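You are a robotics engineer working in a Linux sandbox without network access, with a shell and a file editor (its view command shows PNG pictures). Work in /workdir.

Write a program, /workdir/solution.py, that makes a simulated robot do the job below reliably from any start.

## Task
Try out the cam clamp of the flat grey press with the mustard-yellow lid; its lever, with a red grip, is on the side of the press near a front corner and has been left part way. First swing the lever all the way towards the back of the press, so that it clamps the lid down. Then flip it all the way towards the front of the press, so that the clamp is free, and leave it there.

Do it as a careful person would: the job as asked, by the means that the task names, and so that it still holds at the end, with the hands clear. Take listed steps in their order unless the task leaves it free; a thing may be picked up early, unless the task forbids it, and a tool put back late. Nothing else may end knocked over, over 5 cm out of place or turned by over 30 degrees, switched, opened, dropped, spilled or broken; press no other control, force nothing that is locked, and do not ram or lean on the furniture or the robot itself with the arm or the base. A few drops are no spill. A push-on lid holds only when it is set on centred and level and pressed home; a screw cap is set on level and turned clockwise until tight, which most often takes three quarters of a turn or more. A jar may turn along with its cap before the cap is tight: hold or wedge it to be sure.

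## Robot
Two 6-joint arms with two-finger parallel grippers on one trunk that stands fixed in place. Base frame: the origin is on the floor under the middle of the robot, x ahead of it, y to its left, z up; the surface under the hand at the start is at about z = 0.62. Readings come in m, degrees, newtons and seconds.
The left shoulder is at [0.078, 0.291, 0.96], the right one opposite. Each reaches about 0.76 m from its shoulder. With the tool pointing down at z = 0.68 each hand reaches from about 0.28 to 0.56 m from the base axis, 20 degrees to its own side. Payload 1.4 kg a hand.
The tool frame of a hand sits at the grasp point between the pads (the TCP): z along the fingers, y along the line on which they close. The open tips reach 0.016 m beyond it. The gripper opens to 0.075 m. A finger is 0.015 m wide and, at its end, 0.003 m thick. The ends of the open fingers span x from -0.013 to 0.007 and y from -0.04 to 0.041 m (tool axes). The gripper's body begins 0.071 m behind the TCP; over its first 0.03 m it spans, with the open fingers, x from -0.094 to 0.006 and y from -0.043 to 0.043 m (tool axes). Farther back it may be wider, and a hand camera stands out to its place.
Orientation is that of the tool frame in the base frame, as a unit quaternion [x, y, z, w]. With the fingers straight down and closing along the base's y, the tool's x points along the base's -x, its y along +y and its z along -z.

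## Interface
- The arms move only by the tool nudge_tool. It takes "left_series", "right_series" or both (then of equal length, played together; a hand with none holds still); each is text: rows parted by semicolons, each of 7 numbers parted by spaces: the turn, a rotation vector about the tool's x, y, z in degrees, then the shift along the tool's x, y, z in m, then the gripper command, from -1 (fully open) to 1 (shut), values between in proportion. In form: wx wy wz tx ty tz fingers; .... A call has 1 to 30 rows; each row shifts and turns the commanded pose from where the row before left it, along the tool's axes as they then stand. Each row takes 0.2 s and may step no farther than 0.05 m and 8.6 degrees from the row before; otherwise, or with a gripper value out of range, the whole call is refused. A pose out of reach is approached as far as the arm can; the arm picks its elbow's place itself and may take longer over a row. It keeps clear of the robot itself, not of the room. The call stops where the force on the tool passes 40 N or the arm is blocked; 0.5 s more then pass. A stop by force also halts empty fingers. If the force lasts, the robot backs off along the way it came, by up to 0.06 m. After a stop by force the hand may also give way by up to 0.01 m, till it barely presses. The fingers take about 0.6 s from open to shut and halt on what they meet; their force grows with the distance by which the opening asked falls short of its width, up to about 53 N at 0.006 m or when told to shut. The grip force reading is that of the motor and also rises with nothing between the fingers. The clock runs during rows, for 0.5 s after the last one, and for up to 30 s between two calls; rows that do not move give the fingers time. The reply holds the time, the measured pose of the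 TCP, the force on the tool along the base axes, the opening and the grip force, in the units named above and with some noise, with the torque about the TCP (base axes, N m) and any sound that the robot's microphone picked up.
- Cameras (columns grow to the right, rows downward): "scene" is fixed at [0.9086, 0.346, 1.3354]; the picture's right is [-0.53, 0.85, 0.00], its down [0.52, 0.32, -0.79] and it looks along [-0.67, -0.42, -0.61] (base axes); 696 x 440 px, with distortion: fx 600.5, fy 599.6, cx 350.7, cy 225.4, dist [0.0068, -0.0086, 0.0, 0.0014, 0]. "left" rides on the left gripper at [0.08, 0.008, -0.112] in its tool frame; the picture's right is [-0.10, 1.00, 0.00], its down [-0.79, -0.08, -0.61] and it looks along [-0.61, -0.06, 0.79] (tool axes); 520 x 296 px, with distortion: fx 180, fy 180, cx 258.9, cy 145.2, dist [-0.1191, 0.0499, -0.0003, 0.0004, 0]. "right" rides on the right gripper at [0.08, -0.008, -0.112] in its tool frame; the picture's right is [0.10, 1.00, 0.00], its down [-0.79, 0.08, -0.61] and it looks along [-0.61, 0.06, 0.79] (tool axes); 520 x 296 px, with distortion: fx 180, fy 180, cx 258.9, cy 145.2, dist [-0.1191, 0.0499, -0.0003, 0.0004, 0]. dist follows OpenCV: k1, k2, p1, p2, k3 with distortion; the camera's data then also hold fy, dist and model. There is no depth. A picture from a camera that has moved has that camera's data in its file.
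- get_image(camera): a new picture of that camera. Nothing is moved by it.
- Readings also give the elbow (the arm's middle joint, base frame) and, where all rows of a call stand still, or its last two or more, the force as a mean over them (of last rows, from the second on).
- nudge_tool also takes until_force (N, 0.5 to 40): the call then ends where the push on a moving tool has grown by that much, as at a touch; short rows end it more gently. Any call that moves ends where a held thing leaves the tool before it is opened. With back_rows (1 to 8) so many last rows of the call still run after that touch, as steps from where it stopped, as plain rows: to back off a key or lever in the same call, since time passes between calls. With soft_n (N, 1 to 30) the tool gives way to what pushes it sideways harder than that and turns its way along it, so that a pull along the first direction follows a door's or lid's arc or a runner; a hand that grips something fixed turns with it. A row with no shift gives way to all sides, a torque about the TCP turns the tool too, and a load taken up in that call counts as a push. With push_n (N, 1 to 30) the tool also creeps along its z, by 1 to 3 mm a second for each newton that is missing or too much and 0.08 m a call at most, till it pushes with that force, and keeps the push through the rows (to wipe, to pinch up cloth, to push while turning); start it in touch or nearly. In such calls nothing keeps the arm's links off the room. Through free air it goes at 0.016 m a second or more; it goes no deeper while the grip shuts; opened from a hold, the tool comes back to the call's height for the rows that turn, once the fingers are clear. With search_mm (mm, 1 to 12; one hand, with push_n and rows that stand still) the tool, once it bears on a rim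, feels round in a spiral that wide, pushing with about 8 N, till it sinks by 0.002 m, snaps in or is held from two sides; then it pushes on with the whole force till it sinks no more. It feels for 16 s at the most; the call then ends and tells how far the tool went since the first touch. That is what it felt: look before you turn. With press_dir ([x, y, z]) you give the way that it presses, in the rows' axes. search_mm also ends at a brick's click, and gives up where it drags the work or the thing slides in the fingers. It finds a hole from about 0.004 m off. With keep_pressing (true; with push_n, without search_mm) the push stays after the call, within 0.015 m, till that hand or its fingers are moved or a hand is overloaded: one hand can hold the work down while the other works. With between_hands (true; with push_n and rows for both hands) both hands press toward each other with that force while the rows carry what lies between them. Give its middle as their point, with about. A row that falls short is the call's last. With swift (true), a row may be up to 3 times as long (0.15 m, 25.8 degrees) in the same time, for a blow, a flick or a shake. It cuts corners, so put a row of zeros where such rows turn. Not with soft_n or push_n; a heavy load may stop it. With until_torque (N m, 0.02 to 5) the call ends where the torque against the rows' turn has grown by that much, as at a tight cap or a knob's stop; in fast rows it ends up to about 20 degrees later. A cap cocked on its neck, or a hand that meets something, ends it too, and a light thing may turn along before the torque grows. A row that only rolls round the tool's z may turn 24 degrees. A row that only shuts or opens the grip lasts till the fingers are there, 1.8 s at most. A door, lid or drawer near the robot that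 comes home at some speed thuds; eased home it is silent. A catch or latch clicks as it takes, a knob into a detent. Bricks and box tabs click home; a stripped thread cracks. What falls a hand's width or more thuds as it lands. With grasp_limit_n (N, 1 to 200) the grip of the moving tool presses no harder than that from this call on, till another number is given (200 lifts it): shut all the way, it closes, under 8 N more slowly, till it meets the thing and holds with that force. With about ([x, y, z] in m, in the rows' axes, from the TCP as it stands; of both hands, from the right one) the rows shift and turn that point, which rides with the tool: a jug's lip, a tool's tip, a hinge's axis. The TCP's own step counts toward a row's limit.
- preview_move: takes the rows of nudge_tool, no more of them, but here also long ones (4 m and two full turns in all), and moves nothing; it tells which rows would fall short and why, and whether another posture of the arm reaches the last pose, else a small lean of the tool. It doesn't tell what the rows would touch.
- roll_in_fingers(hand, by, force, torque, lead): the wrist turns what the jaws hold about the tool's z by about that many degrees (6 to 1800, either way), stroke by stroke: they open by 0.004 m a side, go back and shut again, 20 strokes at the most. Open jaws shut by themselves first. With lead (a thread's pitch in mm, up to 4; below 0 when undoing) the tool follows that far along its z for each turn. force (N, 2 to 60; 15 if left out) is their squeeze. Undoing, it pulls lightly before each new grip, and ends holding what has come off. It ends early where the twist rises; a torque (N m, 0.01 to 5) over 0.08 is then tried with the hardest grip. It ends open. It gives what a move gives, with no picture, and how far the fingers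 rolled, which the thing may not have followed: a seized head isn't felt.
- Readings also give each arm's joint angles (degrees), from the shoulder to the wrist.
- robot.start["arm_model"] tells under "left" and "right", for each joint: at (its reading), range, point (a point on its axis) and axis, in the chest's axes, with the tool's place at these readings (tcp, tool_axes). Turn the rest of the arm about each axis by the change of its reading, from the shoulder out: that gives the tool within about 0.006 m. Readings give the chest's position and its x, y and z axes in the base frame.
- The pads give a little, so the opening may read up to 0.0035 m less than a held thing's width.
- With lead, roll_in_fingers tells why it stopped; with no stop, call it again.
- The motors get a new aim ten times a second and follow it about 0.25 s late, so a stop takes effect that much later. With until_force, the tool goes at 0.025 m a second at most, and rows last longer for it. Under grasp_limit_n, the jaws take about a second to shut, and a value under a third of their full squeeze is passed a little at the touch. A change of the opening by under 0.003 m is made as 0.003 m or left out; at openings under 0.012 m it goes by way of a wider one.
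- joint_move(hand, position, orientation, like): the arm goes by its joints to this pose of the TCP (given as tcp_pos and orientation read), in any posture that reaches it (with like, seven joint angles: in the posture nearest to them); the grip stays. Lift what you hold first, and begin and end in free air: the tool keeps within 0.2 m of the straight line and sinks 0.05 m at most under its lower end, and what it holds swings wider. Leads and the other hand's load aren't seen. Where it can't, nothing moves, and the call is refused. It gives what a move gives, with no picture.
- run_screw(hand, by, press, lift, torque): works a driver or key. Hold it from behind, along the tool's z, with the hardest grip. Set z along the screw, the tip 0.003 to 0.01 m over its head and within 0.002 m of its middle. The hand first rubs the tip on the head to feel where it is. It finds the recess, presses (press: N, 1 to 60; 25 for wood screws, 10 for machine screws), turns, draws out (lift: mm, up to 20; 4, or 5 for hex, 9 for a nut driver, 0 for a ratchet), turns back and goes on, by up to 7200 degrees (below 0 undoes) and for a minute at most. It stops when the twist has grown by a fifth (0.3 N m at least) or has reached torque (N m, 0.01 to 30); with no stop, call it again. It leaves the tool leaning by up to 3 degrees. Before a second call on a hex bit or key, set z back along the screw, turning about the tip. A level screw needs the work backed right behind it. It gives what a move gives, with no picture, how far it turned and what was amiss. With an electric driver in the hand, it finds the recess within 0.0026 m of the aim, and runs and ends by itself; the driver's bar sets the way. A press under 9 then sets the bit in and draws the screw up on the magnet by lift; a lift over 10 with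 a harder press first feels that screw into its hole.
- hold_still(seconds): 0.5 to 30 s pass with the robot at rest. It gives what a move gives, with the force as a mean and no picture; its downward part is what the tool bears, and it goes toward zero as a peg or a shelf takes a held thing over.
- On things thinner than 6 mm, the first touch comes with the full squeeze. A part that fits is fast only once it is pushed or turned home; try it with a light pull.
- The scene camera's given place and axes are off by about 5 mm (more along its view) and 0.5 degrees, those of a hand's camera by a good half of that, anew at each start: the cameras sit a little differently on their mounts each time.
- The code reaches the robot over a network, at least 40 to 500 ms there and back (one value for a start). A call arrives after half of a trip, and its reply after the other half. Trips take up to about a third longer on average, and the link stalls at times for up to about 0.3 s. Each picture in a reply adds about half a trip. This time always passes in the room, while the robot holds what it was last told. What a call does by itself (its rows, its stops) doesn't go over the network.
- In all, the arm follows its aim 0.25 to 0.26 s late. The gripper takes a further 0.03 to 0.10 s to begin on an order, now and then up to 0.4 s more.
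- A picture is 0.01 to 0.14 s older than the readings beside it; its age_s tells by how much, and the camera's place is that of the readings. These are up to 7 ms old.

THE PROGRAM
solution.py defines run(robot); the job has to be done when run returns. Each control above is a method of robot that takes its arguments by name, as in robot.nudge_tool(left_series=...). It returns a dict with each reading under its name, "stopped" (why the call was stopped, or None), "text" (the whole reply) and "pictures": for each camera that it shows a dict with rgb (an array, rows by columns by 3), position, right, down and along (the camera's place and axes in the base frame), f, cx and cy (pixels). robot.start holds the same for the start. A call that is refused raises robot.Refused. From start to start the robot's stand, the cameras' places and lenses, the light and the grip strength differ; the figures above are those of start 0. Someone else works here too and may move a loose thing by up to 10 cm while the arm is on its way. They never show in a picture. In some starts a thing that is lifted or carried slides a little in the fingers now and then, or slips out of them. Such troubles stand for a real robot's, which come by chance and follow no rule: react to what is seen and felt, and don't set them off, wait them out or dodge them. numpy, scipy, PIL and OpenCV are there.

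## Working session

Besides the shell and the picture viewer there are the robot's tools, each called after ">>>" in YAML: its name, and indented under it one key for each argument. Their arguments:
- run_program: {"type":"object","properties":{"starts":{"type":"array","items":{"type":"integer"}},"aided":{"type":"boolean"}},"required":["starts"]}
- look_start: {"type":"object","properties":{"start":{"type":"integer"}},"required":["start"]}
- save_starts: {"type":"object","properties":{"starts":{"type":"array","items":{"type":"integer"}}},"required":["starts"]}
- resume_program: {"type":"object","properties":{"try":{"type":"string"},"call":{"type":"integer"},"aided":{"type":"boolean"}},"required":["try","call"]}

Start 0 reads:
clock: 0.0
left_tcp_pos: [0.2866, 0.1715, 0.9927]
left_orientation: [0.002, 1.0, 0.002, 0.002]
left_ft_force: [-0.4, 0.5, 0.6]
left_torque: [0.02, -0.01, 0.02]
left_grip_width: 0.075
left_gripper_force: 0.0
left_joint angles: [25.6, 5.9, 0.0, 95.4, 78.6, 90.3, 25.4]
left_elbow: [0.1031, 0.28, 1.2229]
right_tcp_pos: [0.3088, -0.1196, 0.9567]
right_orientation: [-0.003, 1.0, -0.002, -0.005]
right_ft_force: [0.0, -0.9, -0.4]
right_torque: [-0.03, -0.01, 0.0]
right_grip_width: 0.075
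right_gripper_force: 0.1
right_joint angles: [31.7, 16.6, 0.0, 91.0, 73.1, 90.0, 31.3]
right_elbow: [0.1411, -0.2501, 1.213]
chest position: [-0.0, 0.0, 0.9601]
chest axes: [[1.0, 0.0, 0.0], [0.0, 1.0, 0.0], [0.0, 0.0, 1.0]]
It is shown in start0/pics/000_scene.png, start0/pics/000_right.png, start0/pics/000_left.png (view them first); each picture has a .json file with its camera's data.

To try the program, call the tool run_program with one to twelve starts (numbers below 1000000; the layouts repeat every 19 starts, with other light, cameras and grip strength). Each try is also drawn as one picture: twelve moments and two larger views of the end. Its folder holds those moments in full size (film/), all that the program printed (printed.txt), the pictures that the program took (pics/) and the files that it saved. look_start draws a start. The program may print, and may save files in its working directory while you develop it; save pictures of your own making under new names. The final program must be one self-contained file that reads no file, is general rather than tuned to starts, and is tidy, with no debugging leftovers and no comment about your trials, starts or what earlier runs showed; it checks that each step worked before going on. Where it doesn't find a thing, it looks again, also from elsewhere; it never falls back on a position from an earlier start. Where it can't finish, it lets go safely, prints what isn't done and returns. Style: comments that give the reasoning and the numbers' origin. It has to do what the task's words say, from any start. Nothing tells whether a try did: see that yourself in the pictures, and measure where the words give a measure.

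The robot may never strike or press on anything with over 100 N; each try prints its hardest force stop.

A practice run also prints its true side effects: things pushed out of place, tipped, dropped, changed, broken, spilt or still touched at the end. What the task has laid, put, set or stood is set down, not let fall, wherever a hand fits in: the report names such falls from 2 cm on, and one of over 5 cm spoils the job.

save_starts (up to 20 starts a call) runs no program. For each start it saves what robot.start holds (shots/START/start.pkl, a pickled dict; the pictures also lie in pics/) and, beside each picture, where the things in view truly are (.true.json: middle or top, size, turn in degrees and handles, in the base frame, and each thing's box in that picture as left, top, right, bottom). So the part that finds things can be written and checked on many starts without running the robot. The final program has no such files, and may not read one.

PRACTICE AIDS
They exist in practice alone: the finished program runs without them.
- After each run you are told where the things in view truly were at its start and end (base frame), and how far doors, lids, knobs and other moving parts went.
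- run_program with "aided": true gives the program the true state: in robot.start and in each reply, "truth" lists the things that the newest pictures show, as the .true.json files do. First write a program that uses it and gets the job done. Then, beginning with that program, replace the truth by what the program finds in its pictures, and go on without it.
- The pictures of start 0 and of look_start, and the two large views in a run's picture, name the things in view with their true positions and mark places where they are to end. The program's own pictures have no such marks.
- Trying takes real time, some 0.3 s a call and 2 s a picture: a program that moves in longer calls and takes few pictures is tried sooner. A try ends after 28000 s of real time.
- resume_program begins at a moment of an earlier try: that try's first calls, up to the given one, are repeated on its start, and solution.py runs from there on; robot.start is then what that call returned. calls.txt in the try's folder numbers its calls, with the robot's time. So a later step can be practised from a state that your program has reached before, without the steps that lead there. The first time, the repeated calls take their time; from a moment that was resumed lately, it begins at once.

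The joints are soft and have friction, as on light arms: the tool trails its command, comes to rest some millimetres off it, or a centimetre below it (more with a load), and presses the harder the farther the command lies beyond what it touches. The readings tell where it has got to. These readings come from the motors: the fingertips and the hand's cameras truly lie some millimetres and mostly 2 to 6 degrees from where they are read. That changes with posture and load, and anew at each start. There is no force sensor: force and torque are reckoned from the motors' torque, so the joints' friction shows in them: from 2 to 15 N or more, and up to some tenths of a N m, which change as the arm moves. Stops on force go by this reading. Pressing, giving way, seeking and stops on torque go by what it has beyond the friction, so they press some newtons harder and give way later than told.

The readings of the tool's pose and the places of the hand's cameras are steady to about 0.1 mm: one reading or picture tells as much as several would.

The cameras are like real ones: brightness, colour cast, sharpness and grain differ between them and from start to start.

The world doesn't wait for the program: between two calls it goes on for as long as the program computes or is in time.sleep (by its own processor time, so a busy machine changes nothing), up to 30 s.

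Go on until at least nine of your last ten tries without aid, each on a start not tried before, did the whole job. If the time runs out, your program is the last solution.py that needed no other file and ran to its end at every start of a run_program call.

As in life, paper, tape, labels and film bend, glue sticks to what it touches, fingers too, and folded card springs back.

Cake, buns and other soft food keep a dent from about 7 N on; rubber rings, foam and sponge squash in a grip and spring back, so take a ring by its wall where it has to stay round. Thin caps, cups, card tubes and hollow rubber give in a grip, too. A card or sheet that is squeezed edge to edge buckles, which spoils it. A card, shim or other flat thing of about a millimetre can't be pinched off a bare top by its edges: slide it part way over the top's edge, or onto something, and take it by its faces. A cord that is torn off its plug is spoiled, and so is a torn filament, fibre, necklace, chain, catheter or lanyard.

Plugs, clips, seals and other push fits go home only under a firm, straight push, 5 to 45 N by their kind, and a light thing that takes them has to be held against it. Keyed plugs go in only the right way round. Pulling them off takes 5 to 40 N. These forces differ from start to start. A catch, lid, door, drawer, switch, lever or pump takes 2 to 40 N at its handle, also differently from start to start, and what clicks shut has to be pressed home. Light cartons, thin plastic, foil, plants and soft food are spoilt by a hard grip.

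```bash
cd /workdir; ls -laR . | head -50; cat start0/pics/*.json
```

```text
.:
total 16
drwxr-xr-x  4 agent agent 4096 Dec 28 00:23 .
drwxr-xr-x 22 root  root  4096 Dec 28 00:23 ..
drwxr-xr-x  2 agent agent 4096 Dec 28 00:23 pics
drwxr-xr-x  3 agent agent 4096 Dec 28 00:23 start0

./pics:
total 8
drwxr-xr-x 2 agent agent 4096 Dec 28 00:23 .
drwxr-xr-x 4 agent agent 4096 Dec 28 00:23 ..

./start0:
total 12
drwxr-xr-x 3 agent agent 4096 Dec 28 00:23 .
drwxr-xr-x 4 agent agent 4096 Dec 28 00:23 ..
drwxr-xr-x 2 agent agent 4096 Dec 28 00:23 pics

./start0/pics:
total 844
drwxr-xr-x 2 agent agent   4096 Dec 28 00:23 .
drwxr-xr-x 3 agent agent   4096 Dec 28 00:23 ..
-rw-r--r-- 1 agent agent    275 Jan  1  1970 000_left.json
-rw-r--r-- 1 agent agent 207386 Jan  1  1970 000_left.png
-rw-r--r-- 1 agent agent    279 Jan  1  1970 000_right.json
-rw-r--r-- 1 agent agent 226545 Jan  1  1970 000_right.png
-rw-r--r-- 1 agent agent    271 Jan  1  1970 000_scene.json
-rw-r--r-- 1 agent agent 403088 Jan  1  1970 000_scene.png
{"position": [0.2065, 0.1792, 1.104], "right": [0.1026, 0.9948, 0.0039], "down": [0.7844, -0.0833, 0.6147], "along": [0.6117, -0.06, -0.7888], "f": 180.0, "cx": 258.9, "cy": 145.2, "fy": 180.0, "dist": [-0.1191, 0.0499, -0.0003, 0.0004, 0], "model": "radial", "age_s": 0.089}{"position": [0.2302, -0.1268, 1.0692], "right": [-0.1017, 0.9948, -0.0052], "down": [0.7929, 0.0842, 0.6034], "along": [0.6007, 0.0573, -0.7975], "f": 180.0, "cx": 258.9, "cy": 145.2, "fy": 180.0, "dist": [-0.1191, 0.0499, -0.0003, 0.0004, 0], "model": "radial", "age_s": 0.107}{"position": [0.9086, 0.346, 1.3354], "right": [-0.5286, 0.8489, 0.0], "down": [0.5172, 0.3221, -0.793], "along": [-0.6731, -0.4192, -0.6093], "f": 600.5, "cx": 350.7, "cy": 225.4, "fy": 599.6, "dist": [0.0068, -0.0086,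 0.0, 0.0014, 0], "model": "radial", "age_s": 0.083}
```

View /workdir/start0/pics/000_scene.png

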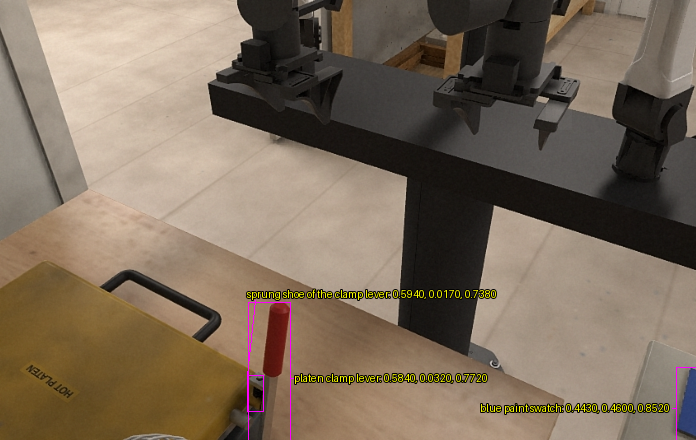

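View /workdir/start0/pics/000_right.png

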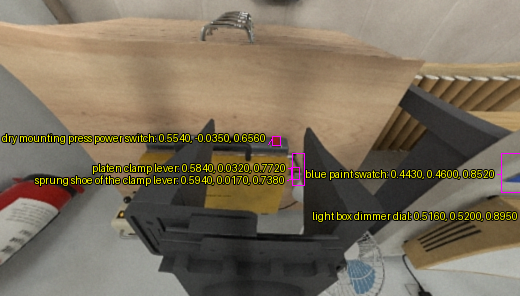

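View /workdir/start0/pics/000_left.png

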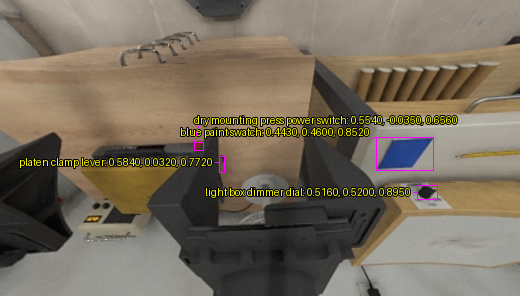

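>>> save_starts:
  starts: [0,1,2,3,4,5,6,7,8,9,10,11,12,13,14,15,16,17,18]

```text
shots/0: start.pkl, pics/000_scene.true.json, pics/000_right.true.json, pics/000_left.true.json
shots/1: start.pkl, pics/000_scene.true.json, pics/000_right.true.json, pics/000_left.true.json
shots/2: start.pkl, pics/000_scene.true.json, pics/000_right.true.json, pics/000_left.true.json
shots/3: start.pkl, pics/000_scene.true.json, pics/000_right.true.json, pics/000_left.true.json
shots/4: start.pkl, pics/000_scene.true.json, pics/000_right.true.json, pics/000_left.true.json
shots/5: start.pkl, pics/000_scene.true.json, pics/000_right.true.json, pics/000_left.true.json
shots/6: start.pkl, pics/000_scene.true.json, pics/000_right.true.json, pics/000_left.true.json
shots/7: start.pkl, pics/000_scene.true.json, pics/000_right.true.json, pics/000_left.true.json
shots/8: start.pkl, pics/000_scene.true.json, pics/000_right.true.json, pics/000_left.true.json
shots/9: start.pkl, pics/000_scene.true.json, pics/000_right.true.json, pics/000_left.true.json
shots/10: start.pkl, pics/000_scene.true.json, pics/000_right.true.json, pics/000_left.true.json
shots/11: start.pkl, pics/000_scene.true.json, pics/000_right.true.json, pics/000_left.true.json
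shots/12: start.pkl, pics/000_scene.true.json, pics/000_right.true.json, pics/000_left.true.json
shots/13: start.pkl, pics/000_scene.true.json, pics/000_right.true.json, pics/000_left.true.json
shots/14: start.pkl, pics/000_scene.true.json, pics/000_right.true.json, pics/000_left.true.json
shots/15: start.pkl, pics/000_scene.true.json, pics/000_right.true.json, pics/000_left.true.json
shots/16: start.pkl, pics/000_scene.true.json, pics/000_right.true.json, pics/000_left.true.json
shots/17: start.pkl, pics/000_scene.true.json, pics/000_right.true.json, pics/000_left.true.json
shots/18: start.pkl, pics/000_scene.true.json, pics/000_right.true.json, pics/000_left.true.json
```

>>> look_start:
  start: 1

```text
clock: 0.0
left_tcp_pos: [0.3042, 0.1394, 0.9567]
left_orientation: [0.002, 1.0, 0.001, 0.003]
left_ft_force: [-0.4, 0.6, -1.5]
left_torque: [-0.01, 0.0, -0.01]
left_grip_width: 0.0751
left_gripper_force: 0.1
left_joint angles: [29.3, 12.6, 0.0, 95.8, 71.4, 90.2, 29.1]
left_elbow: [0.128, 0.262, 1.2183]
right_tcp_pos: [0.3491, -0.1811, 0.9583]
right_orientation: [0.0, 1.0, 0.001, -0.003]
right_ft_force: [-0.3, -0.6, -0.6]
right_torque: [0.04, -0.01, 0.04]
right_grip_width: 0.0751
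right_gripper_force: 0.1
right_joint angles: [19.5, 18.4, 0.0, 88.2, 73.8, 89.7, 19.5]
right_elbow: [0.1571, -0.2649, 1.2109]
chest position: [0.0001, 0.0001, 0.9602]
chest axes: [[1.0, 0.0, 0.0], [0.0, 1.0, 0.0], [0.0, 0.0, 1.0]]
pictures: runs/002_start1/pics/000_scene.png, runs/002_start1/pics/000_right.png, runs/002_start1/pics/000_left.png
```

```bash
cd /workdir; ls shots/0 shots/0/pics; cat shots/0/pics/*.true.json; python3 -c "
import pickle,pprint
d=pickle.load(open('shots/0/start.pkl','rb'))
for k,v in d.items():
    if k=='pictures':
        for c,p in v.items(): print(c,{a:(b if a!='rgb' else b.shape) for a,b in p.items()})
    else: print(k,repr(v))
"; nproc; python3 -V; pip list 2>/dev/null
```

```text
shots/0:
pics
start.pkl

shots/0/pics:
000_left.json
000_left.png
000_left.true.json
000_right.json
000_right.png
000_right.true.json
000_scene.json
000_scene.png
000_scene.true.json
{"time_s": 0.0, "things": [{"name": "platen clamp lever", "centre": [0.584, 0.032, 0.772], "handles": [[0.565, 0.033, 0.832]], "moves": "turns", "axis": [0.0, -1.0, 0.0], "pivot": [0.62, 0.033, 0.655], "now": 17.2, "shut_open": [-4.0, 40.0], "box": [219, 156, 224, 172]}, {"name": "blue paint swatch", "centre": [0.443, 0.46, 0.852], "size": [0.08, 0.08, 0.004], "yaw": -90.0, "tilt": 0, "foot_top_z": [0.85, 0.854], "box": [376, 137, 433, 170]}, {"name": "sprung shoe of the clamp lever", "centre": [0.594, 0.017, 0.738], "moves": "slides", "axis": [-0.3, 0.0, 0.96], "now": -0.0, "shut_open": [0.0, 0.004]}, {"name": "dry mounting press power switch", "centre": [0.554, -0.035, 0.656], "handles": [[0.552, -0.035, 0.644]], "moves": "turns", "axis": [0.0, -1.0, 0.0], "pivot": [0.556, -0.035, 0.656], "now": -7.0, "shut_open": [-7.0, 7.0], "box": [194, 142, 203, 150]}, {"name": "light box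 dimmer dial", "centre": [0.516, 0.52, 0.895], "handles": [[0.511, 0.52, 0.895]], "moves": "turns", "axis": [1.0, 0.0, 0.0], "pivot": [0.528, 0.52, 0.895], "now": 0.0, "shut_open": [0.0, 120.0], "box": [417, 185, 437, 199]}]}{"time_s": 0.0, "things": [{"name": "platen clamp lever", "centre": [0.584, 0.032, 0.772], "handles": [[0.565, 0.033, 0.832]], "moves": "turns", "axis": [0.0, -1.0, 0.0], "pivot": [0.62, 0.033, 0.655], "now": 17.2, "shut_open": [-4.0, 40.0], "box": [292, 153, 304, 185]}, {"name": "blue paint swatch", "centre": [0.443, 0.46, 0.852], "size": [0.08, 0.08, 0.004], "yaw": -90.0, "tilt": 0, "foot_top_z": [0.85, 0.854], "box": [501, 153, 676, 192]}, {"name": "sprung shoe of the clamp lever", "centre": [0.594, 0.017, 0.738], "moves": "slides", "axis": [-0.3, 0.0, 0.96], "now": -0.0, "shut_open": [0.0, 0.004], "box": [291, 167, 299, 179]}, {"name": "dry mounting press power switch", "centre": [0.554, -0.035, 0.656], "handles": [[0.552, -0.035, 0.644]], "moves": "turns", "axis": [0.0, -1.0, 0.0], "pivot": [0.556, -0.035, 0.656], "now": -7.0, "shut_open": [-7.0, 7.0], "box": [272, 136, 280, 145]}, {"name": "light box dimmer dial", "centre": [0.516, 0.52, 0.895], "handles": [[0.511, 0.52, 0.895]], "moves": "turns", "axis": [1.0, 0.0, 0.0], "pivot": [0.528, 0.52, 0.895], "now": 0.0, "shut_open": [0.0, 120.0], "box": [562, 207, 634, 230]}]}{"time_s": 0.0, "things": [{"name": "platen clamp lever", "centre": [0.584, 0.032, 0.772], "handles": [[0.565, 0.033, 0.832]], "moves": "turns", "axis": [0.0, -1.0, 0.0], "pivot": [0.62, 0.033, 0.655], "now": 17.2, "shut_open": [-4.0, 40.0], "box": [248, 302, 290, 453]}, {"name": "blue paint swatch", "centre": [0.443, 0.46, 0.852], "size": [0.08, 0.08, 0.004], "yaw": -90.0, "tilt": 0, "foot_top_z": [0.85, 0.854], "box": [676, 367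, 711, 446]}, {"name": "sprung shoe of the clamp lever", "centre": [0.594, 0.017, 0.738], "moves": "slides", "axis": [-0.3, 0.0, 0.96], "now": -0.0, "shut_open": [0.0, 0.004], "box": [247, 375, 263, 411]}, {"name": "dry mounting press power switch", "centre": [0.554, -0.035, 0.656], "handles": [[0.552, -0.035, 0.644]], "moves": "turns", "axis": [0.0, -1.0, 0.0], "pivot": [0.556, -0.035, 0.656], "now": -7.0, "shut_open": [-7.0, 7.0]}, {"name": "light box dimmer dial", "centre": [0.516, 0.52, 0.895], "handles": [[0.511, 0.52, 0.895]], "moves": "turns", "axis": [1.0, 0.0, 0.0], "pivot": [0.528, 0.52, 0.895], "now": 0.0, "shut_open": [0.0, 120.0]}]}stopped None
text 'clock: 0.0\nleft_tcp_pos: [0.2866, 0.1715, 0.9927]\nleft_orientation: [0.002, 1.0, 0.002, 0.002]\nleft_ft_force: [-0.4, 0.5, 0.6]\nleft_torque: [0.02, -0.01, 0.02]\nleft_grip_width: 0.075\nleft_gripper_force: 0.0\nleft_joint angles: [25.6, 5.9, 0.0, 95.4, 78.6, 90.3, 25.4]\nleft_elbow: [0.1031, 0.28, 1.2229]\nright_tcp_pos: [0.3088, -0.1196, 0.9567]\nright_orientation: [-0.003, 1.0, -0.002, -0.005]\nright_ft_force: [0.0, -0.9, -0.4]\nright_torque: [-0.03, -0.01, 0.0]\nright_grip_width: 0.075\nright_gripper_force: 0.1\nright_joint angles: [31.7, 16.6, 0.0, 91.0, 73.1, 90.0, 31.3]\nright_elbow: [0.1411, -0.2501, 1.213]\nchest position: [-0.0, 0.0, 0.9601]\nchest axes: [[1.0, 0.0, 0.0], [0.0, 1.0, 0.0], [0.0, 0.0, 1.0]]'
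clock 0.0
left_tcp_pos [0.2866, 0.1715, 0.9927]
left_orientation [0.002, 1.0, 0.002, 0.002]
left_ft_force [-0.4, 0.5, 0.6]
left_torque [0.02, -0.01, 0.02]
left_grip_width 0.075
left_gripper_force 0.0
left_joint angles [25.6, 5.9, 0.0, 95.4, 78.6, 90.3, 25.4]
left_elbow [0.1031, 0.28, 1.2229]
right_tcp_pos [0.3088, -0.1196, 0.9567]
right_orientation [-0.003, 1.0, -0.002, -0.005]
right_ft_force [0.0, -0.9, -0.4]
right_torque [-0.03, -0.01, 0.0]
right_grip_width 0.075
right_gripper_force 0.1
right_joint angles [31.7, 16.6, 0.0, 91.0, 73.1, 90.0, 31.3]
right_elbow [0.1411, -0.2501, 1.213]
chest position [-0.0, 0.0, 0.9601]
chest axes [[1.0, 0.0, 0.0], [0.0, 1.0, 0.0], [0.0, 0.0, 1.0]]
scene {'position': array([0.9086, 0.346 , 1.3354]), 'right': array([-0.5286,  0.8489,  0.    ]), 'down': array([ 0.5172,  0.3221, -0.793 ]), 'along': array([-0.6731, -0.4192, -0.6093]), 'f': 600.5, 'cx': 350.7, 'cy': 225.4, 'fy': 599.6, 'dist': array([ 0.0068, -0.0086,  0.    ,  0.0014,  0.    ]), 'model': 'radial', 'age_s': 0.083, 'rgb': (440, 696, 3)}
right {'position': array([ 0.2302, -0.1268,  1.0692]), 'right': array([-0.1017,  0.9948, -0.0052]), 'down': array([0.7929, 0.0842, 0.6034]), 'along': array([ 0.6007,  0.0573, -0.7975]), 'f': 180.0, 'cx': 258.9, 'cy': 145.2, 'fy': 180.0, 'dist': array([-0.1191,  0.0499, -0.0003,  0.0004,  0.    ]), 'model': 'radial', 'age_s': 0.107, 'rgb': (296, 520, 3)}
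left {'position': array([0.2065, 0.1792, 1.104 ]), 'right': array([0.1026, 0.9948, 0.0039]), 'down': array([ 0.7844, -0.0833,  0.6147]), 'along': array([ 0.6117, -0.06  , -0.7888]), 'f': 180.0, 'cx': 258.9, 'cy': 145.2, 'fy': 180.0, 'dist': array([-0.1191,  0.0499, -0.0003,  0.0004,  0.    ]), 'model': 'radial', 'age_s': 0.089, 'rgb': (296, 520, 3)}
arm_model {'left': {'at': [25.59, 5.93, 0.0, 95.4, 78.59, 90.27, 25.37], 'range': [[-148.0, 173.0], [-88.0, 118.0], [0.0, 0.0], [2.0, 175.0], [-88.0, 88.0], [2.0, 178.0], [-118.0, 118.0]], 'point': [[0.06, 0.3, -0.0409], [0.078, 0.2913, 0.0], [0.078, 0.2913, 0.0], [0.1026, 0.2795, 0.2626], [0.3299, 0.1707, 0.2733], [0.3657, 0.1536, 0.1993], [0.3301, 0.1708, 0.164]], 'axis': [[0.0, 0.0, -1.0], [0.432, 0.9019, 0.0], [0.0, 0.0, 0.0], [0.432, 0.9019, 0.0], [0.432, 0.9019, 0.0], [0.9019, -0.432, 0.0013], [-0.0033, -0.0037, 1.0]], 'slides': [False, False, False, False, False, False, False], 'tcp': [0.2866, 0.1715, 0.0328], 'tool_axes': [[-1.0, 0.0038, -0.0032], [0.0038, 1.0, 0.0037], [0.0033, 0.0037, -1.0]]}, 'right': {'at': [31.65, 16.59, 0.0, 90.97, 73.14, 89.97, 31.34], 'range': [[-148.0, 173.0], [-88.0, 118.0], [0.0, 0.0], [2.0, 175.0], [-88.0, 88.0], [2.0, 178.0], [-118.0, 118.0]], 'point': [[0.06, -0.3, -0.0409], [0.077, -0.2895, 0.0], [0.077, -0.2895, 0.0], [0.1412, -0.2499, 0.253], [0.3554, -0.1179, 0.2363], [0.3883, -0.0976, 0.1618], [0.3543, -0.1186, 0.127]], 'axis': [[0.0, 0.0, 1.0], [-0.5247, 0.8513, 0.0], [0.0, 0.0, 0.0], [-0.5247, 0.8513, 0.0], [-0.5247, 0.8513, 0.0], [-0.8512, -0.5247, 0.0124], [-0.0108, -0.0061, -0.9999]], 'slides': [False, False, False, False, False, False, False], 'tcp': [0.3089, -0.1196, -0.0035], 'tool_axes': [[-0.9999, -0.0054, 0.0108], [-0.0055, 1.0, -0.0061], [-0.0108, -0.0061, -0.9999]]}}
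2
Python 3.13.15
```

```bash
cd /workdir; cat > mont.py <<'E'
import sys,cv2,numpy as np
def mont(files,cols,out,scale=1.0,labels=None):
    ims=[]
    for i,f in enumerate(files):
        im=cv2.imread(f) if isinstance(f,str) else f
        im=cv2.resize(im,None,fx=scale,fy=scale,interpolation=cv2.INTER_AREA if scale<1 else cv2.INTER_CUBIC)
        if labels is not None: cv2.putText(im,str(labels[i]),(5,20),0,0.7,(0,255,0),2)
        ims.append(im)
    h=max(i.shape[0] for i in ims);w=max(i.shape[1] for i in ims)
    rows=(len(ims)+cols-1)//cols
    o=np.zeros((rows*h,cols*w,3),np.uint8)
    for i,im in enumerate(ims): o[i//cols*h:i//cols*h+im.shape[0],i%cols*w:i%cols*w+im.shape[1]]=im
    cv2.imwrite(out,o)
E
mkdir -p v; python3 -c "
from mont import *
mont([f'shots/{i}/pics/000_scene.png' for i in range(0,9)],3,'v/a.png',0.9,range(0,9))
mont([f'shots/{i}/pics/000_scene.png' for i in range(9,19)],3,'v/b.png',0.9,range(9,19))
"
```

```text
(no output)
```

View /workdir/v/a.png

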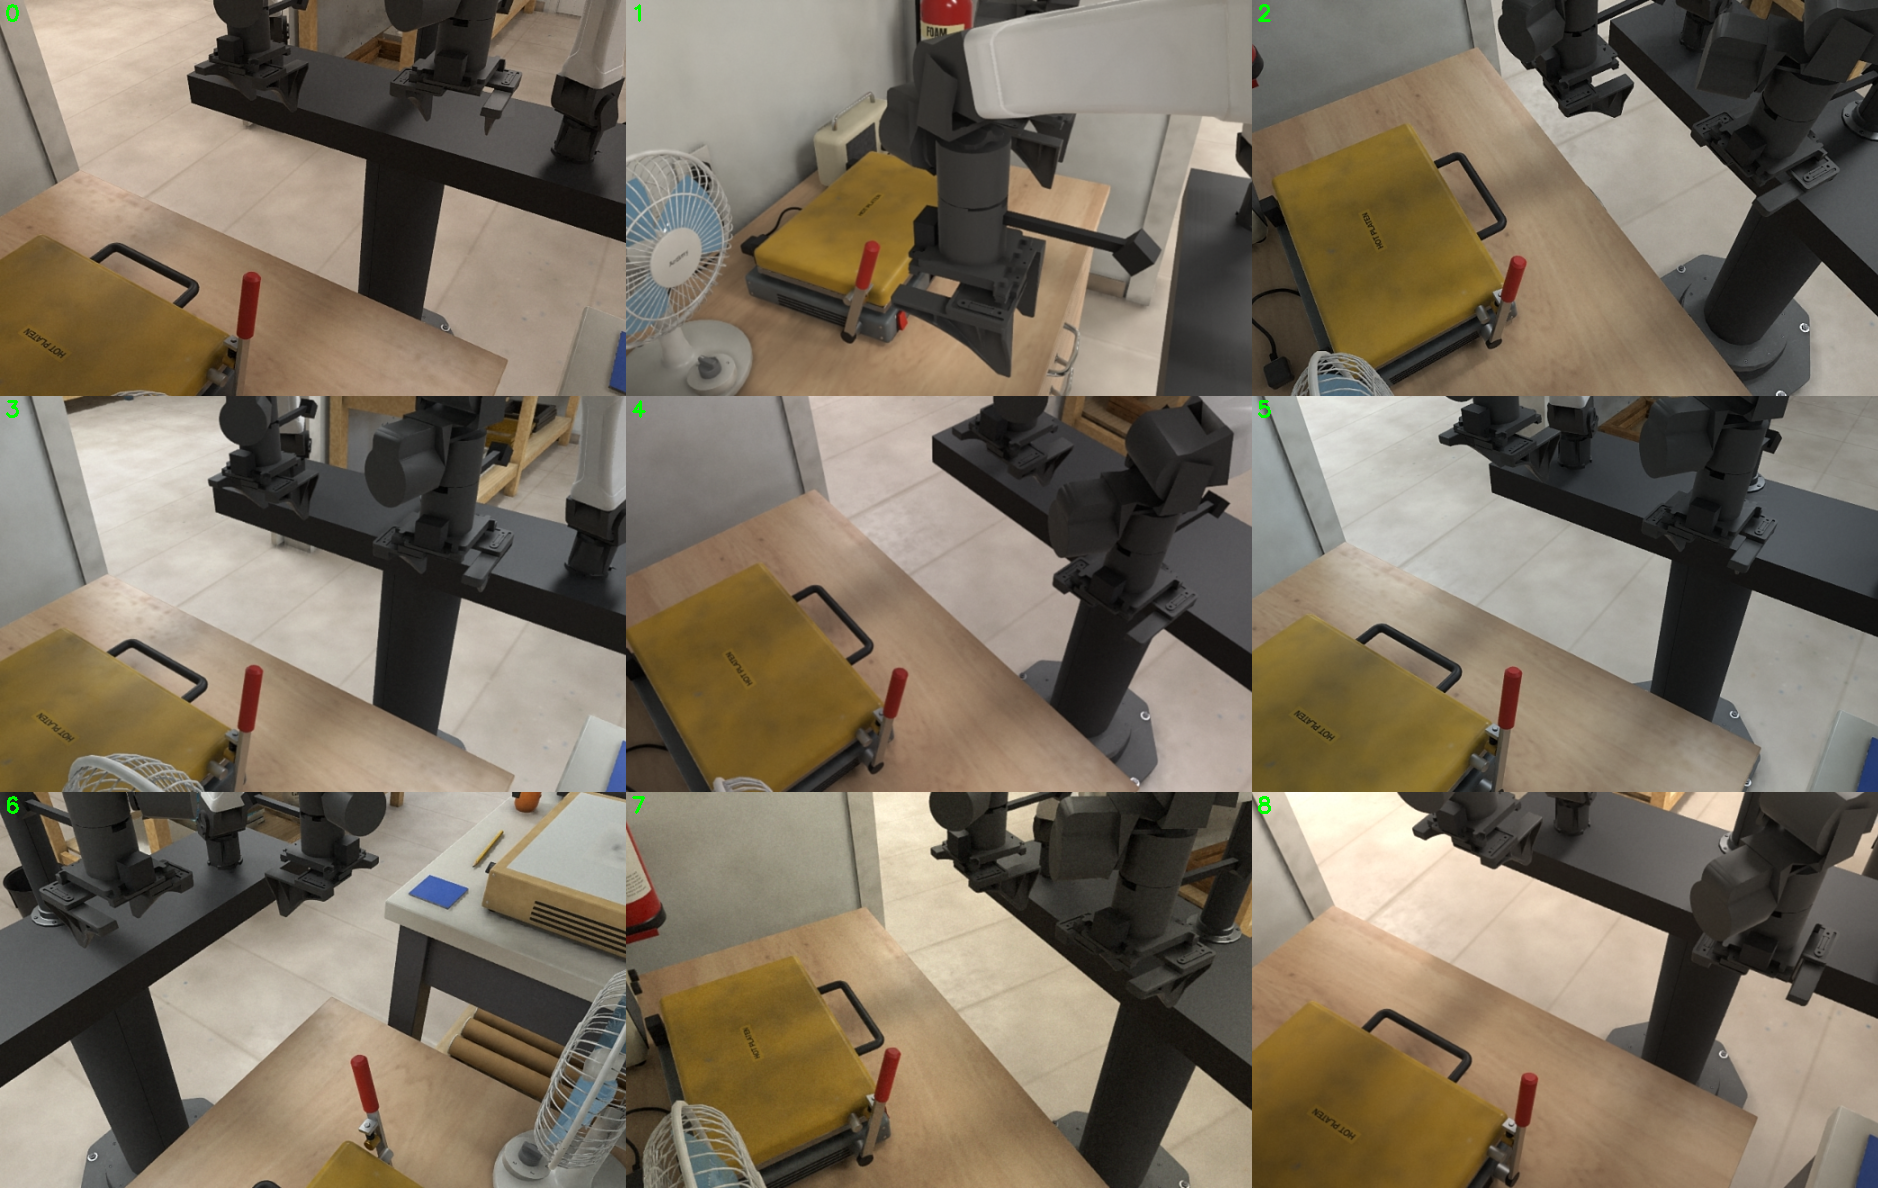

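View /workdir/v/b.png

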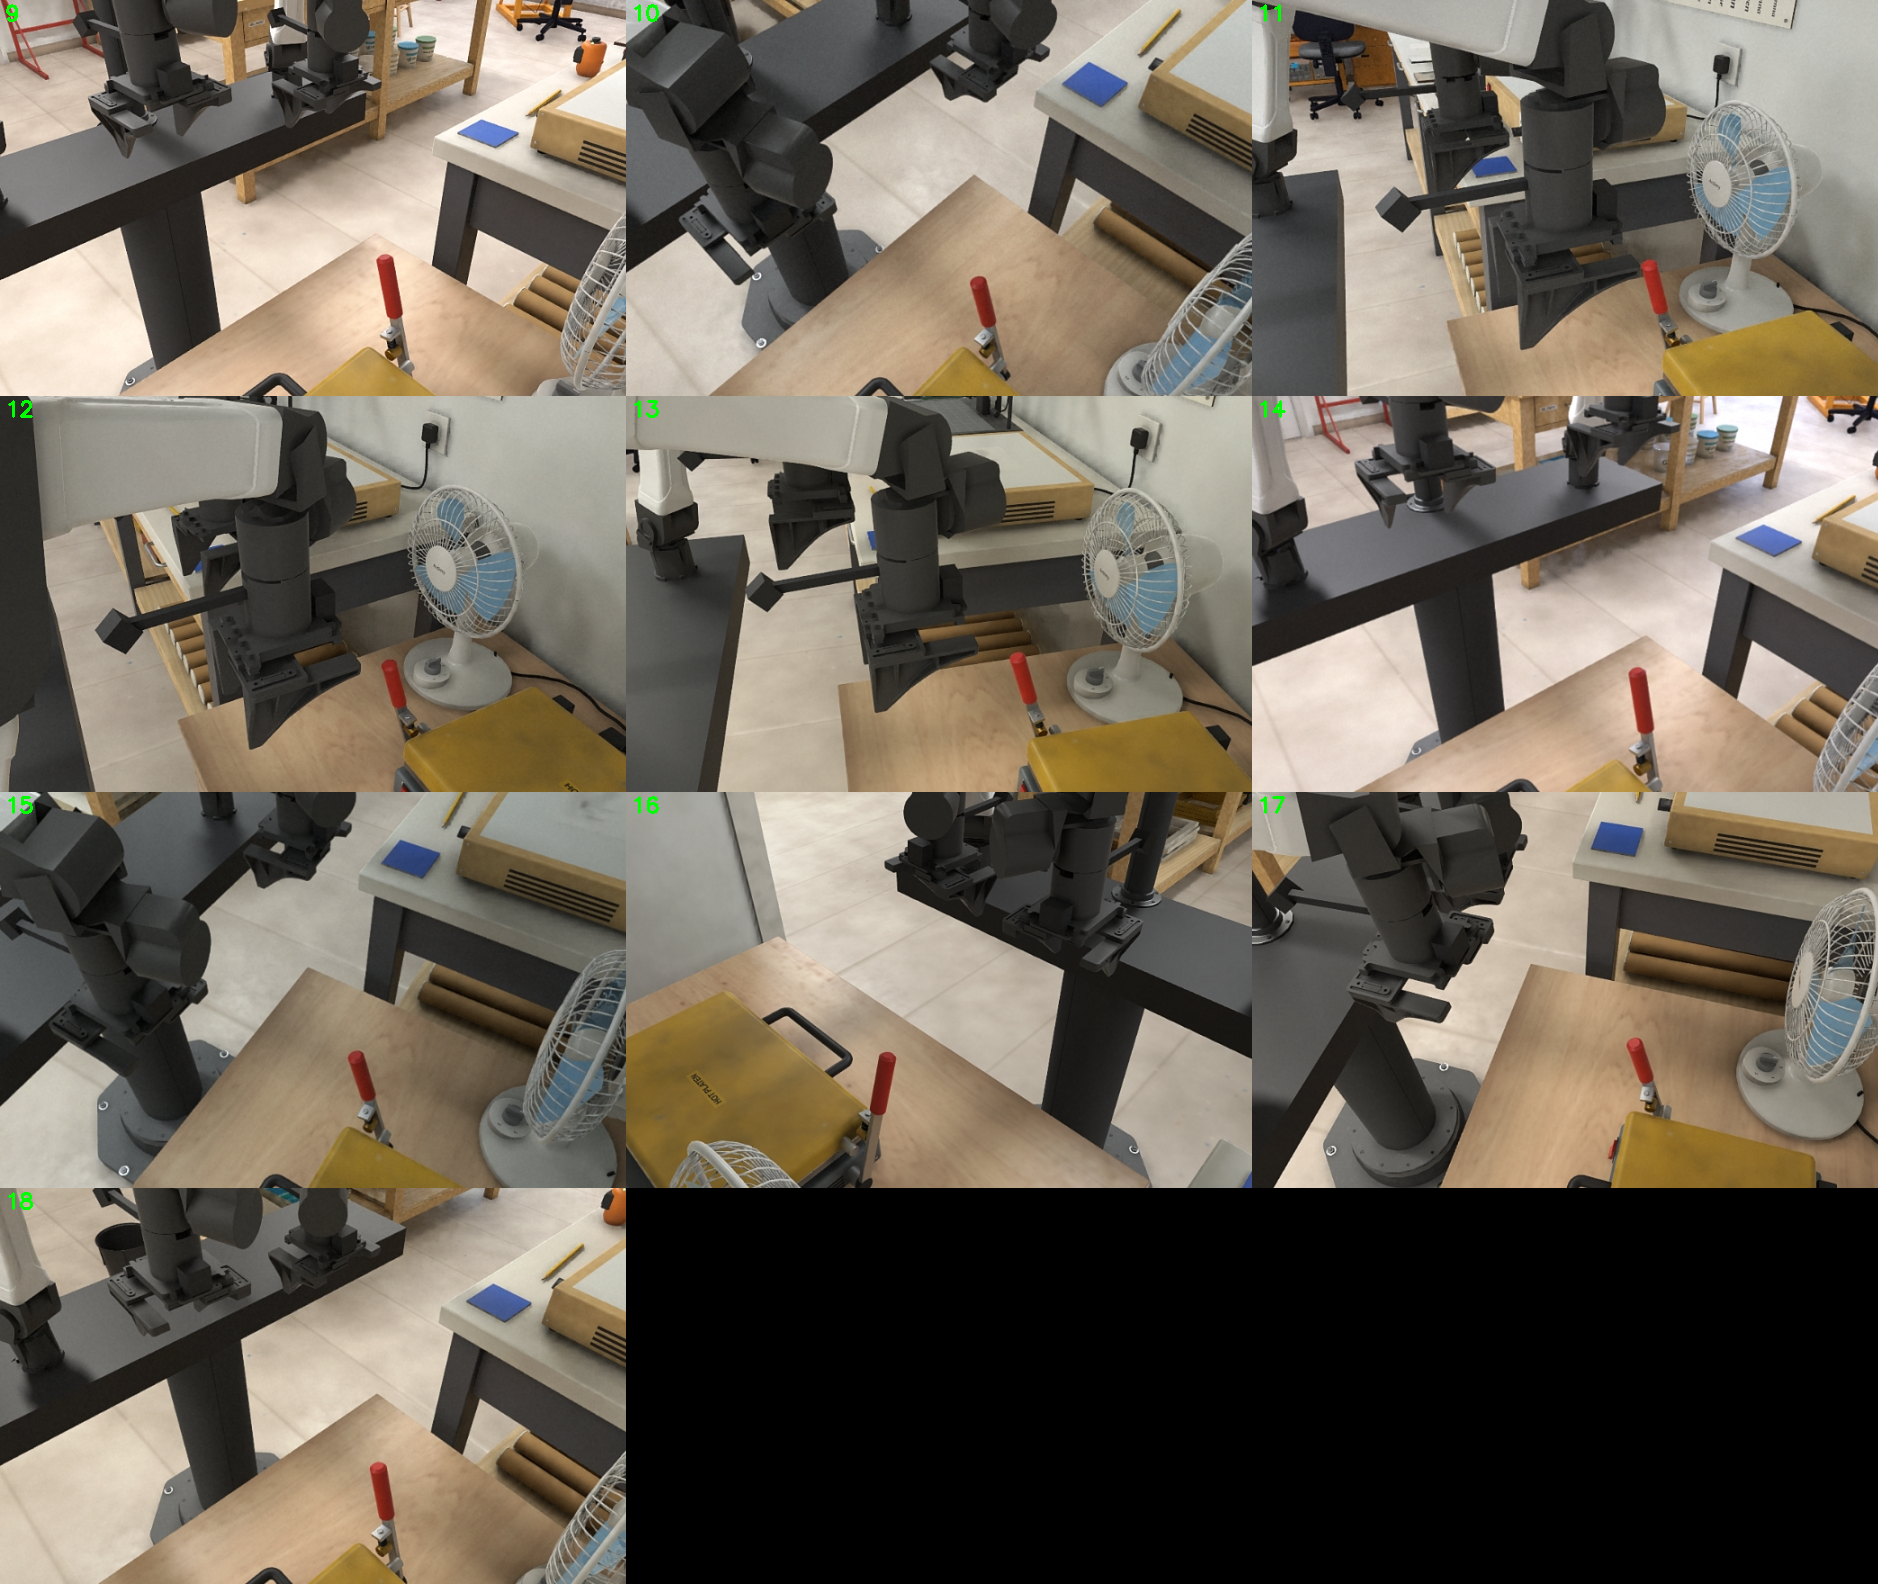

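```bash
cd /workdir; python3 -c "
import json,pickle,numpy as np
for i in range(19):
    T={}
    for c in ['scene','left','right']:
        for t in json.load(open(f'shots/{i}/pics/000_{c}.true.json'))['things']: T[t['name']]=t
    d=pickle.load(open(f'shots/{i}/start.pkl','rb'))
    l=T.get('platen clamp lever')
    print(i,l and {k:l[k] for k in ['handles','axis','pivot','now','shut_open']}, d['left_tcp_pos'],d['right_tcp_pos'],d['chest position'],d['pictures']['scene']['position'])
    print('    ',[(n,t['centre']) for n,t in T.items() if n!='platen clamp lever'])
"
```

```text
0 {'handles': [[0.565, 0.033, 0.832]], 'axis': [0.0, -1.0, 0.0], 'pivot': [0.62, 0.033, 0.655], 'now': 17.2, 'shut_open': [-4.0, 40.0]} [0.2866, 0.1715, 0.9927] [0.3088, -0.1196, 0.9567] [-0.0, 0.0, 0.9601] [0.9086 0.346  1.3354]
     [('blue paint swatch', [0.443, 0.46, 0.852]), ('sprung shoe of the clamp lever', [0.594, 0.017, 0.738]), ('dry mounting press power switch', [0.554, -0.035, 0.656]), ('light box dimmer dial', [0.516, 0.52, 0.895])]
1 {'handles': [[0.565, -0.017, 0.832]], 'axis': [0.0, -1.0, 0.0], 'pivot': [0.62, -0.017, 0.655], 'now': 17.2, 'shut_open': [-4.0, 40.0]} [0.3042, 0.1394, 0.9567] [0.3491, -0.1811, 0.9583] [0.0001, 0.0001, 0.9602] [0.2268 0.4888 1.3268]
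     [('blue paint swatch', [0.443, 0.41, 0.852]), ('sprung shoe of the clamp lever', [0.594, -0.033, 0.738]), ('dry mounting press power switch', [0.554, -0.085, 0.656]), ('light box dimmer dial', [0.516, 0.47, 0.895]), ('heated platen', [0.696, -0.255, 0.717])]
2 {'handles': [[0.565, -0.067, 0.832]], 'axis': [0.0, -1.0, 0.0], 'pivot': [0.62, -0.067, 0.655], 'now': 17.2, 'shut_open': [-4.0, 40.0]} [0.2663, 0.0552, 0.9842] [0.3423, -0.1949, 0.9568] [0.0, -0.0001, 0.96] [0.6763 0.2589 1.4915]
     [('sprung shoe of the clamp lever', [0.594, -0.083, 0.738]), ('dry mounting press power switch', [0.554, -0.135, 0.656]), ('blue paint swatch', [0.443, 0.36, 0.852]), ('heated platen', [0.696, -0.305, 0.717])]
3 {'handles': [[0.565, 0.033, 0.832]], 'axis': [0.0, -1.0, 0.0], 'pivot': [0.62, 0.033, 0.655], 'now': 17.2, 'shut_open': [-4.0, 40.0]} [0.3502, 0.1809, 0.957] [0.3168, -0.1042, 0.9567] [-0.0001, 0.0, 0.96] [0.9108 0.3852 1.3072]
     [('blue paint swatch', [0.443, 0.46, 0.852]), ('sprung shoe of the clamp lever', [0.594, 0.017, 0.738]), ('light box dimmer dial', [0.516, 0.52, 0.895]), ('dry mounting press power switch', [0.554, -0.035, 0.656])]
4 {'handles': [[0.565, -0.017, 0.832]], 'axis': [0.0, -1.0, 0.0], 'pivot': [0.62, -0.017, 0.655], 'now': 17.2, 'shut_open': [-4.0, 40.0]} [0.3033, 0.1402, 0.9568] [0.258, -0.0926, 1.0222] [0.0001, -0.0, 0.9598] [0.7704 0.3188 1.4714]
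     [('blue paint swatch', [0.443, 0.41, 0.852]), ('light box dimmer dial', [0.516, 0.47, 0.895]), ('sprung shoe of the clamp lever', [0.594, -0.033, 0.738])]
5 {'handles': [[0.565, -0.067, 0.832]], 'axis': [0.0, -1.0, 0.0], 'pivot': [0.62, -0.067, 0.655], 'now': 17.2, 'shut_open': [-4.0, 40.0]} [0.3198, 0.0835, 0.9564] [0.3305, -0.2139, 0.9999] [0.0002, 0.0003, 0.9601] [0.8757 0.2326 1.3789]
     [('blue paint swatch', [0.443, 0.36, 0.852]), ('sprung shoe of the clamp lever', [0.594, -0.083, 0.738]), ('light box dimmer dial', [0.516, 0.42, 0.895]), ('dry mounting press power switch', [0.554, -0.135, 0.656])]
6 {'handles': [[0.565, 0.033, 0.832]], 'axis': [0.0, -1.0, 0.0], 'pivot': [0.62, 0.033, 0.655], 'now': 17.2, 'shut_open': [-4.0, 40.0]} [0.3532, 0.1759, 0.9569] [0.2613, -0.0756, 1.0181] [0.0001, -0.0, 0.9599] [ 0.783  -0.3515  1.3855]
     [('blue paint swatch', [0.443, 0.46, 0.852]), ('sprung shoe of the clamp lever', [0.594, 0.017, 0.738]), ('light box dimmer dial', [0.516, 0.52, 0.895]), ('dry mounting press power switch', [0.554, -0.035, 0.656])]
7 {'handles': [[0.565, -0.017, 0.832]], 'axis': [0.0, -1.0, 0.0], 'pivot': [0.62, -0.017, 0.655], 'now': 17.2, 'shut_open': [-4.0, 40.0]} [0.3015, 0.1426, 1.0027] [0.3106, -0.1186, 0.9862] [0.0001, -0.0001, 0.9601] [0.7363 0.4332 1.3924]
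     [('blue paint swatch', [0.443, 0.41, 0.852]), ('sprung shoe of the clamp lever', [0.594, -0.033, 0.738]), ('light box dimmer dial', [0.516, 0.47, 0.895]), ('dry mounting press power switch', [0.554, -0.085, 0.656])]
8 {'handles': [[0.565, -0.067, 0.832]], 'axis': [0.0, -1.0, 0.0], 'pivot': [0.62, -0.067, 0.655], 'now': 17.2, 'shut_open': [-4.0, 40.0]} [0.3162, 0.1106, 0.9821] [0.3441, -0.2394, 1.0151] [-0.0001, -0.0001, 0.96] [0.8252 0.1459 1.4738]
     [('blue paint swatch', [0.443, 0.36, 0.852]), ('light box dimmer dial', [0.516, 0.42, 0.895]), ('sprung shoe of the clamp lever', [0.594, -0.083, 0.738]), ('dry mounting press power switch', [0.554, -0.135, 0.656])]
9 {'handles': [[0.565, 0.033, 0.832]], 'axis': [0.0, -1.0, 0.0], 'pivot': [0.62, 0.033, 0.655], 'now': 17.2, 'shut_open': [-4.0, 40.0]} [0.3094, 0.1237, 0.9572] [0.3056, -0.131, 1.0039] [0.0001, -0.0002, 0.9599] [ 0.8714 -0.395   1.3075]
     [('blue paint swatch', [0.443, 0.46, 0.852]), ('sprung shoe of the clamp lever', [0.594, 0.017, 0.738]), ('dry mounting press power switch', [0.554, -0.035, 0.656]), ('light box dimmer dial', [0.516, 0.52, 0.895])]
10 {'handles': [[0.565, -0.017, 0.832]], 'axis': [0.0, -1.0, 0.0], 'pivot': [0.62, -0.017, 0.655], 'now': 17.2, 'shut_open': [-4.0, 40.0]} [0.354, 0.1774, 0.9571] [0.3487, -0.1833, 0.9565] [0.0, -0.0001, 0.96] [ 0.7532 -0.2898  1.4761]
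     [('blue paint swatch', [0.443, 0.41, 0.852]), ('light box dimmer dial', [0.516, 0.47, 0.895]), ('sprung shoe of the clamp lever', [0.594, -0.033, 0.738]), ('dry mounting press power switch', [0.554, -0.085, 0.656]), ('heated platen', [0.696, -0.255, 0.717])]
11 {'handles': [[0.565, -0.067, 0.832]], 'axis': [0.0, -1.0, 0.0], 'pivot': [0.62, -0.067, 0.655], 'now': 17.2, 'shut_open': [-4.0, 40.0]} [0.3124, 0.1131, 0.9568] [0.3334, -0.2106, 0.9564] [-0.0, -0.0001, 0.9601] [ 0.2372 -0.6006  1.2651]
     [('blue paint swatch', [0.443, 0.36, 0.852]), ('sprung shoe of the clamp lever', [0.594, -0.083, 0.738]), ('light box dimmer dial', [0.516, 0.42, 0.895]), ('dry mounting press power switch', [0.554, -0.135, 0.656]), ('heated platen', [0.696, -0.305, 0.717])]
12 {'handles': [[0.565, -0.017, 0.832]], 'axis': [0.0, -1.0, 0.0], 'pivot': [0.62, -0.017, 0.655], 'now': 17.2, 'shut_open': [-4.0, 40.0]} [0.3557, 0.1695, 0.9572] [0.312, -0.1154, 0.9789] [0.0001, -0.0001, 0.9599] [ 0.2084 -0.4685  1.3307]
     [('blue paint swatch', [0.443, 0.41, 0.852]), ('light box dimmer dial', [0.516, 0.47, 0.895]), ('sprung shoe of the clamp lever', [0.594, -0.033, 0.738]), ('dry mounting press power switch', [0.554, -0.085, 0.656])]
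13 {'handles': [[0.565, -0.067, 0.832]], 'axis': [0.0, -1.0, 0.0], 'pivot': [0.62, -0.067, 0.655], 'now': 17.2, 'shut_open': [-4.0, 40.0]} [0.2647, 0.0641, 1.0006] [0.3542, -0.1721, 0.9566] [-0.0, -0.0001, 0.9598] [ 0.3263 -0.6075  1.3222]
     [('sprung shoe of the clamp lever', [0.594, -0.083, 0.738]), ('dry mounting press power switch', [0.554, -0.135, 0.656]), ('blue paint swatch', [0.443, 0.36, 0.852]), ('heated platen', [0.696, -0.305, 0.717]), ('light box dimmer dial', [0.516, 0.42, 0.895])]
14 {'handles': [[0.565, -0.017, 0.832]], 'axis': [0.0, -1.0, 0.0], 'pivot': [0.62, -0.017, 0.655], 'now': 17.2, 'shut_open': [-4.0, 40.0]} [0.3008, 0.1462, 1.0172] [0.2944, -0.1559, 1.026] [-0.0001, -0.0002, 0.96] [ 0.8867 -0.3849  1.3175]
     [('blue paint swatch', [0.443, 0.41, 0.852]), ('light box dimmer dial', [0.516, 0.47, 0.895]), ('sprung shoe of the clamp lever', [0.594, -0.033, 0.738])]
15 {'handles': [[0.565, -0.067, 0.832]], 'axis': [0.0, -1.0, 0.0], 'pivot': [0.62, -0.067, 0.655], 'now': 17.2, 'shut_open': [-4.0, 40.0]} [0.3181, 0.1076, 0.957] [0.326, -0.2216, 0.9564] [0.0, 0.0, 0.9601] [ 0.697  -0.4157  1.4589]
     [('blue paint swatch', [0.443, 0.36, 0.852]), ('light box dimmer dial', [0.516, 0.42, 0.895]), ('sprung shoe of the clamp lever', [0.594, -0.083, 0.738]), ('dry mounting press power switch', [0.554, -0.135, 0.656]), ('heated platen', [0.696, -0.305, 0.717])]
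16 {'handles': [[0.565, -0.017, 0.832]], 'axis': [0.0, -1.0, 0.0], 'pivot': [0.62, -0.017, 0.655], 'now': 17.2, 'shut_open': [-4.0, 40.0]} [0.3182, 0.0956, 0.9574] [0.3137, -0.1141, 0.957] [0.0001, -0.0, 0.9601] [0.8536 0.3663 1.3432]
     [('blue paint swatch', [0.443, 0.41, 0.852]), ('sprung shoe of the clamp lever', [0.594, -0.033, 0.738]), ('dry mounting press power switch', [0.554, -0.085, 0.656]), ('light box dimmer dial', [0.516, 0.47, 0.895])]
17 {'handles': [[0.565, -0.067, 0.832]], 'axis': [0.0, -1.0, 0.0], 'pivot': [0.62, -0.067, 0.655], 'now': 17.2, 'shut_open': [-4.0, 40.0]} [0.2673, 0.0536, 0.9575] [0.2979, -0.1487, 0.9954] [-0.0002, -0.0, 0.96] [ 0.5717 -0.4461  1.4779]
     [('blue paint swatch', [0.443, 0.36, 0.852]), ('sprung shoe of the clamp lever', [0.594, -0.083, 0.738]), ('dry mounting press power switch', [0.554, -0.135, 0.656]), ('light box dimmer dial', [0.516, 0.42, 0.895])]
18 {'handles': [[0.565, -0.067, 0.832]], 'axis': [0.0, -1.0, 0.0], 'pivot': [0.62, -0.067, 0.655], 'now': 17.2, 'shut_open': [-4.0, 40.0]} [0.2668, 0.0532, 0.9577] [0.2861, -0.1715, 1.0103] [-0.0001, 0.0002, 0.96] [ 0.8127 -0.3997  1.406 ]
     [('blue paint swatch', [0.443, 0.36, 0.852]), ('sprung shoe of the clamp lever', [0.594, -0.083, 0.738]), ('light box dimmer dial', [0.516, 0.42, 0.895]), ('dry mounting press power switch', [0.554, -0.135, 0.656])]
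```

```bash
cd /workdir; python3 -c "
from mont import *
import json
ims=[]
for i in [1,2,4,7,8,16,6,9,13,14,17,18]:
    im=cv2.imread(f'shots/{i}/pics/000_scene.png')
    t=[t for t in json.load(open(f'shots/{i}/pics/000_scene.true.json'))['things'] if t['name']=='platen clamp lever'][0]
    b=t['box'];cx=(b[0]+b[2])//2;cy=(b[1]+b[3])//2
    im=cv2.copyMakeBorder(im,100,100,100,100,0)
    ims.append(im[cy+100-75:cy+100+75,cx+100-55:cx+100+55])
mont(ims,6,'v/a.png',3)
mont([f'shots/{i}/pics/000_{c}.png' for i in range(0,6) for c in ['left','right']],4,'v/b.png',0.95)
"
```

```text
(no output)
```

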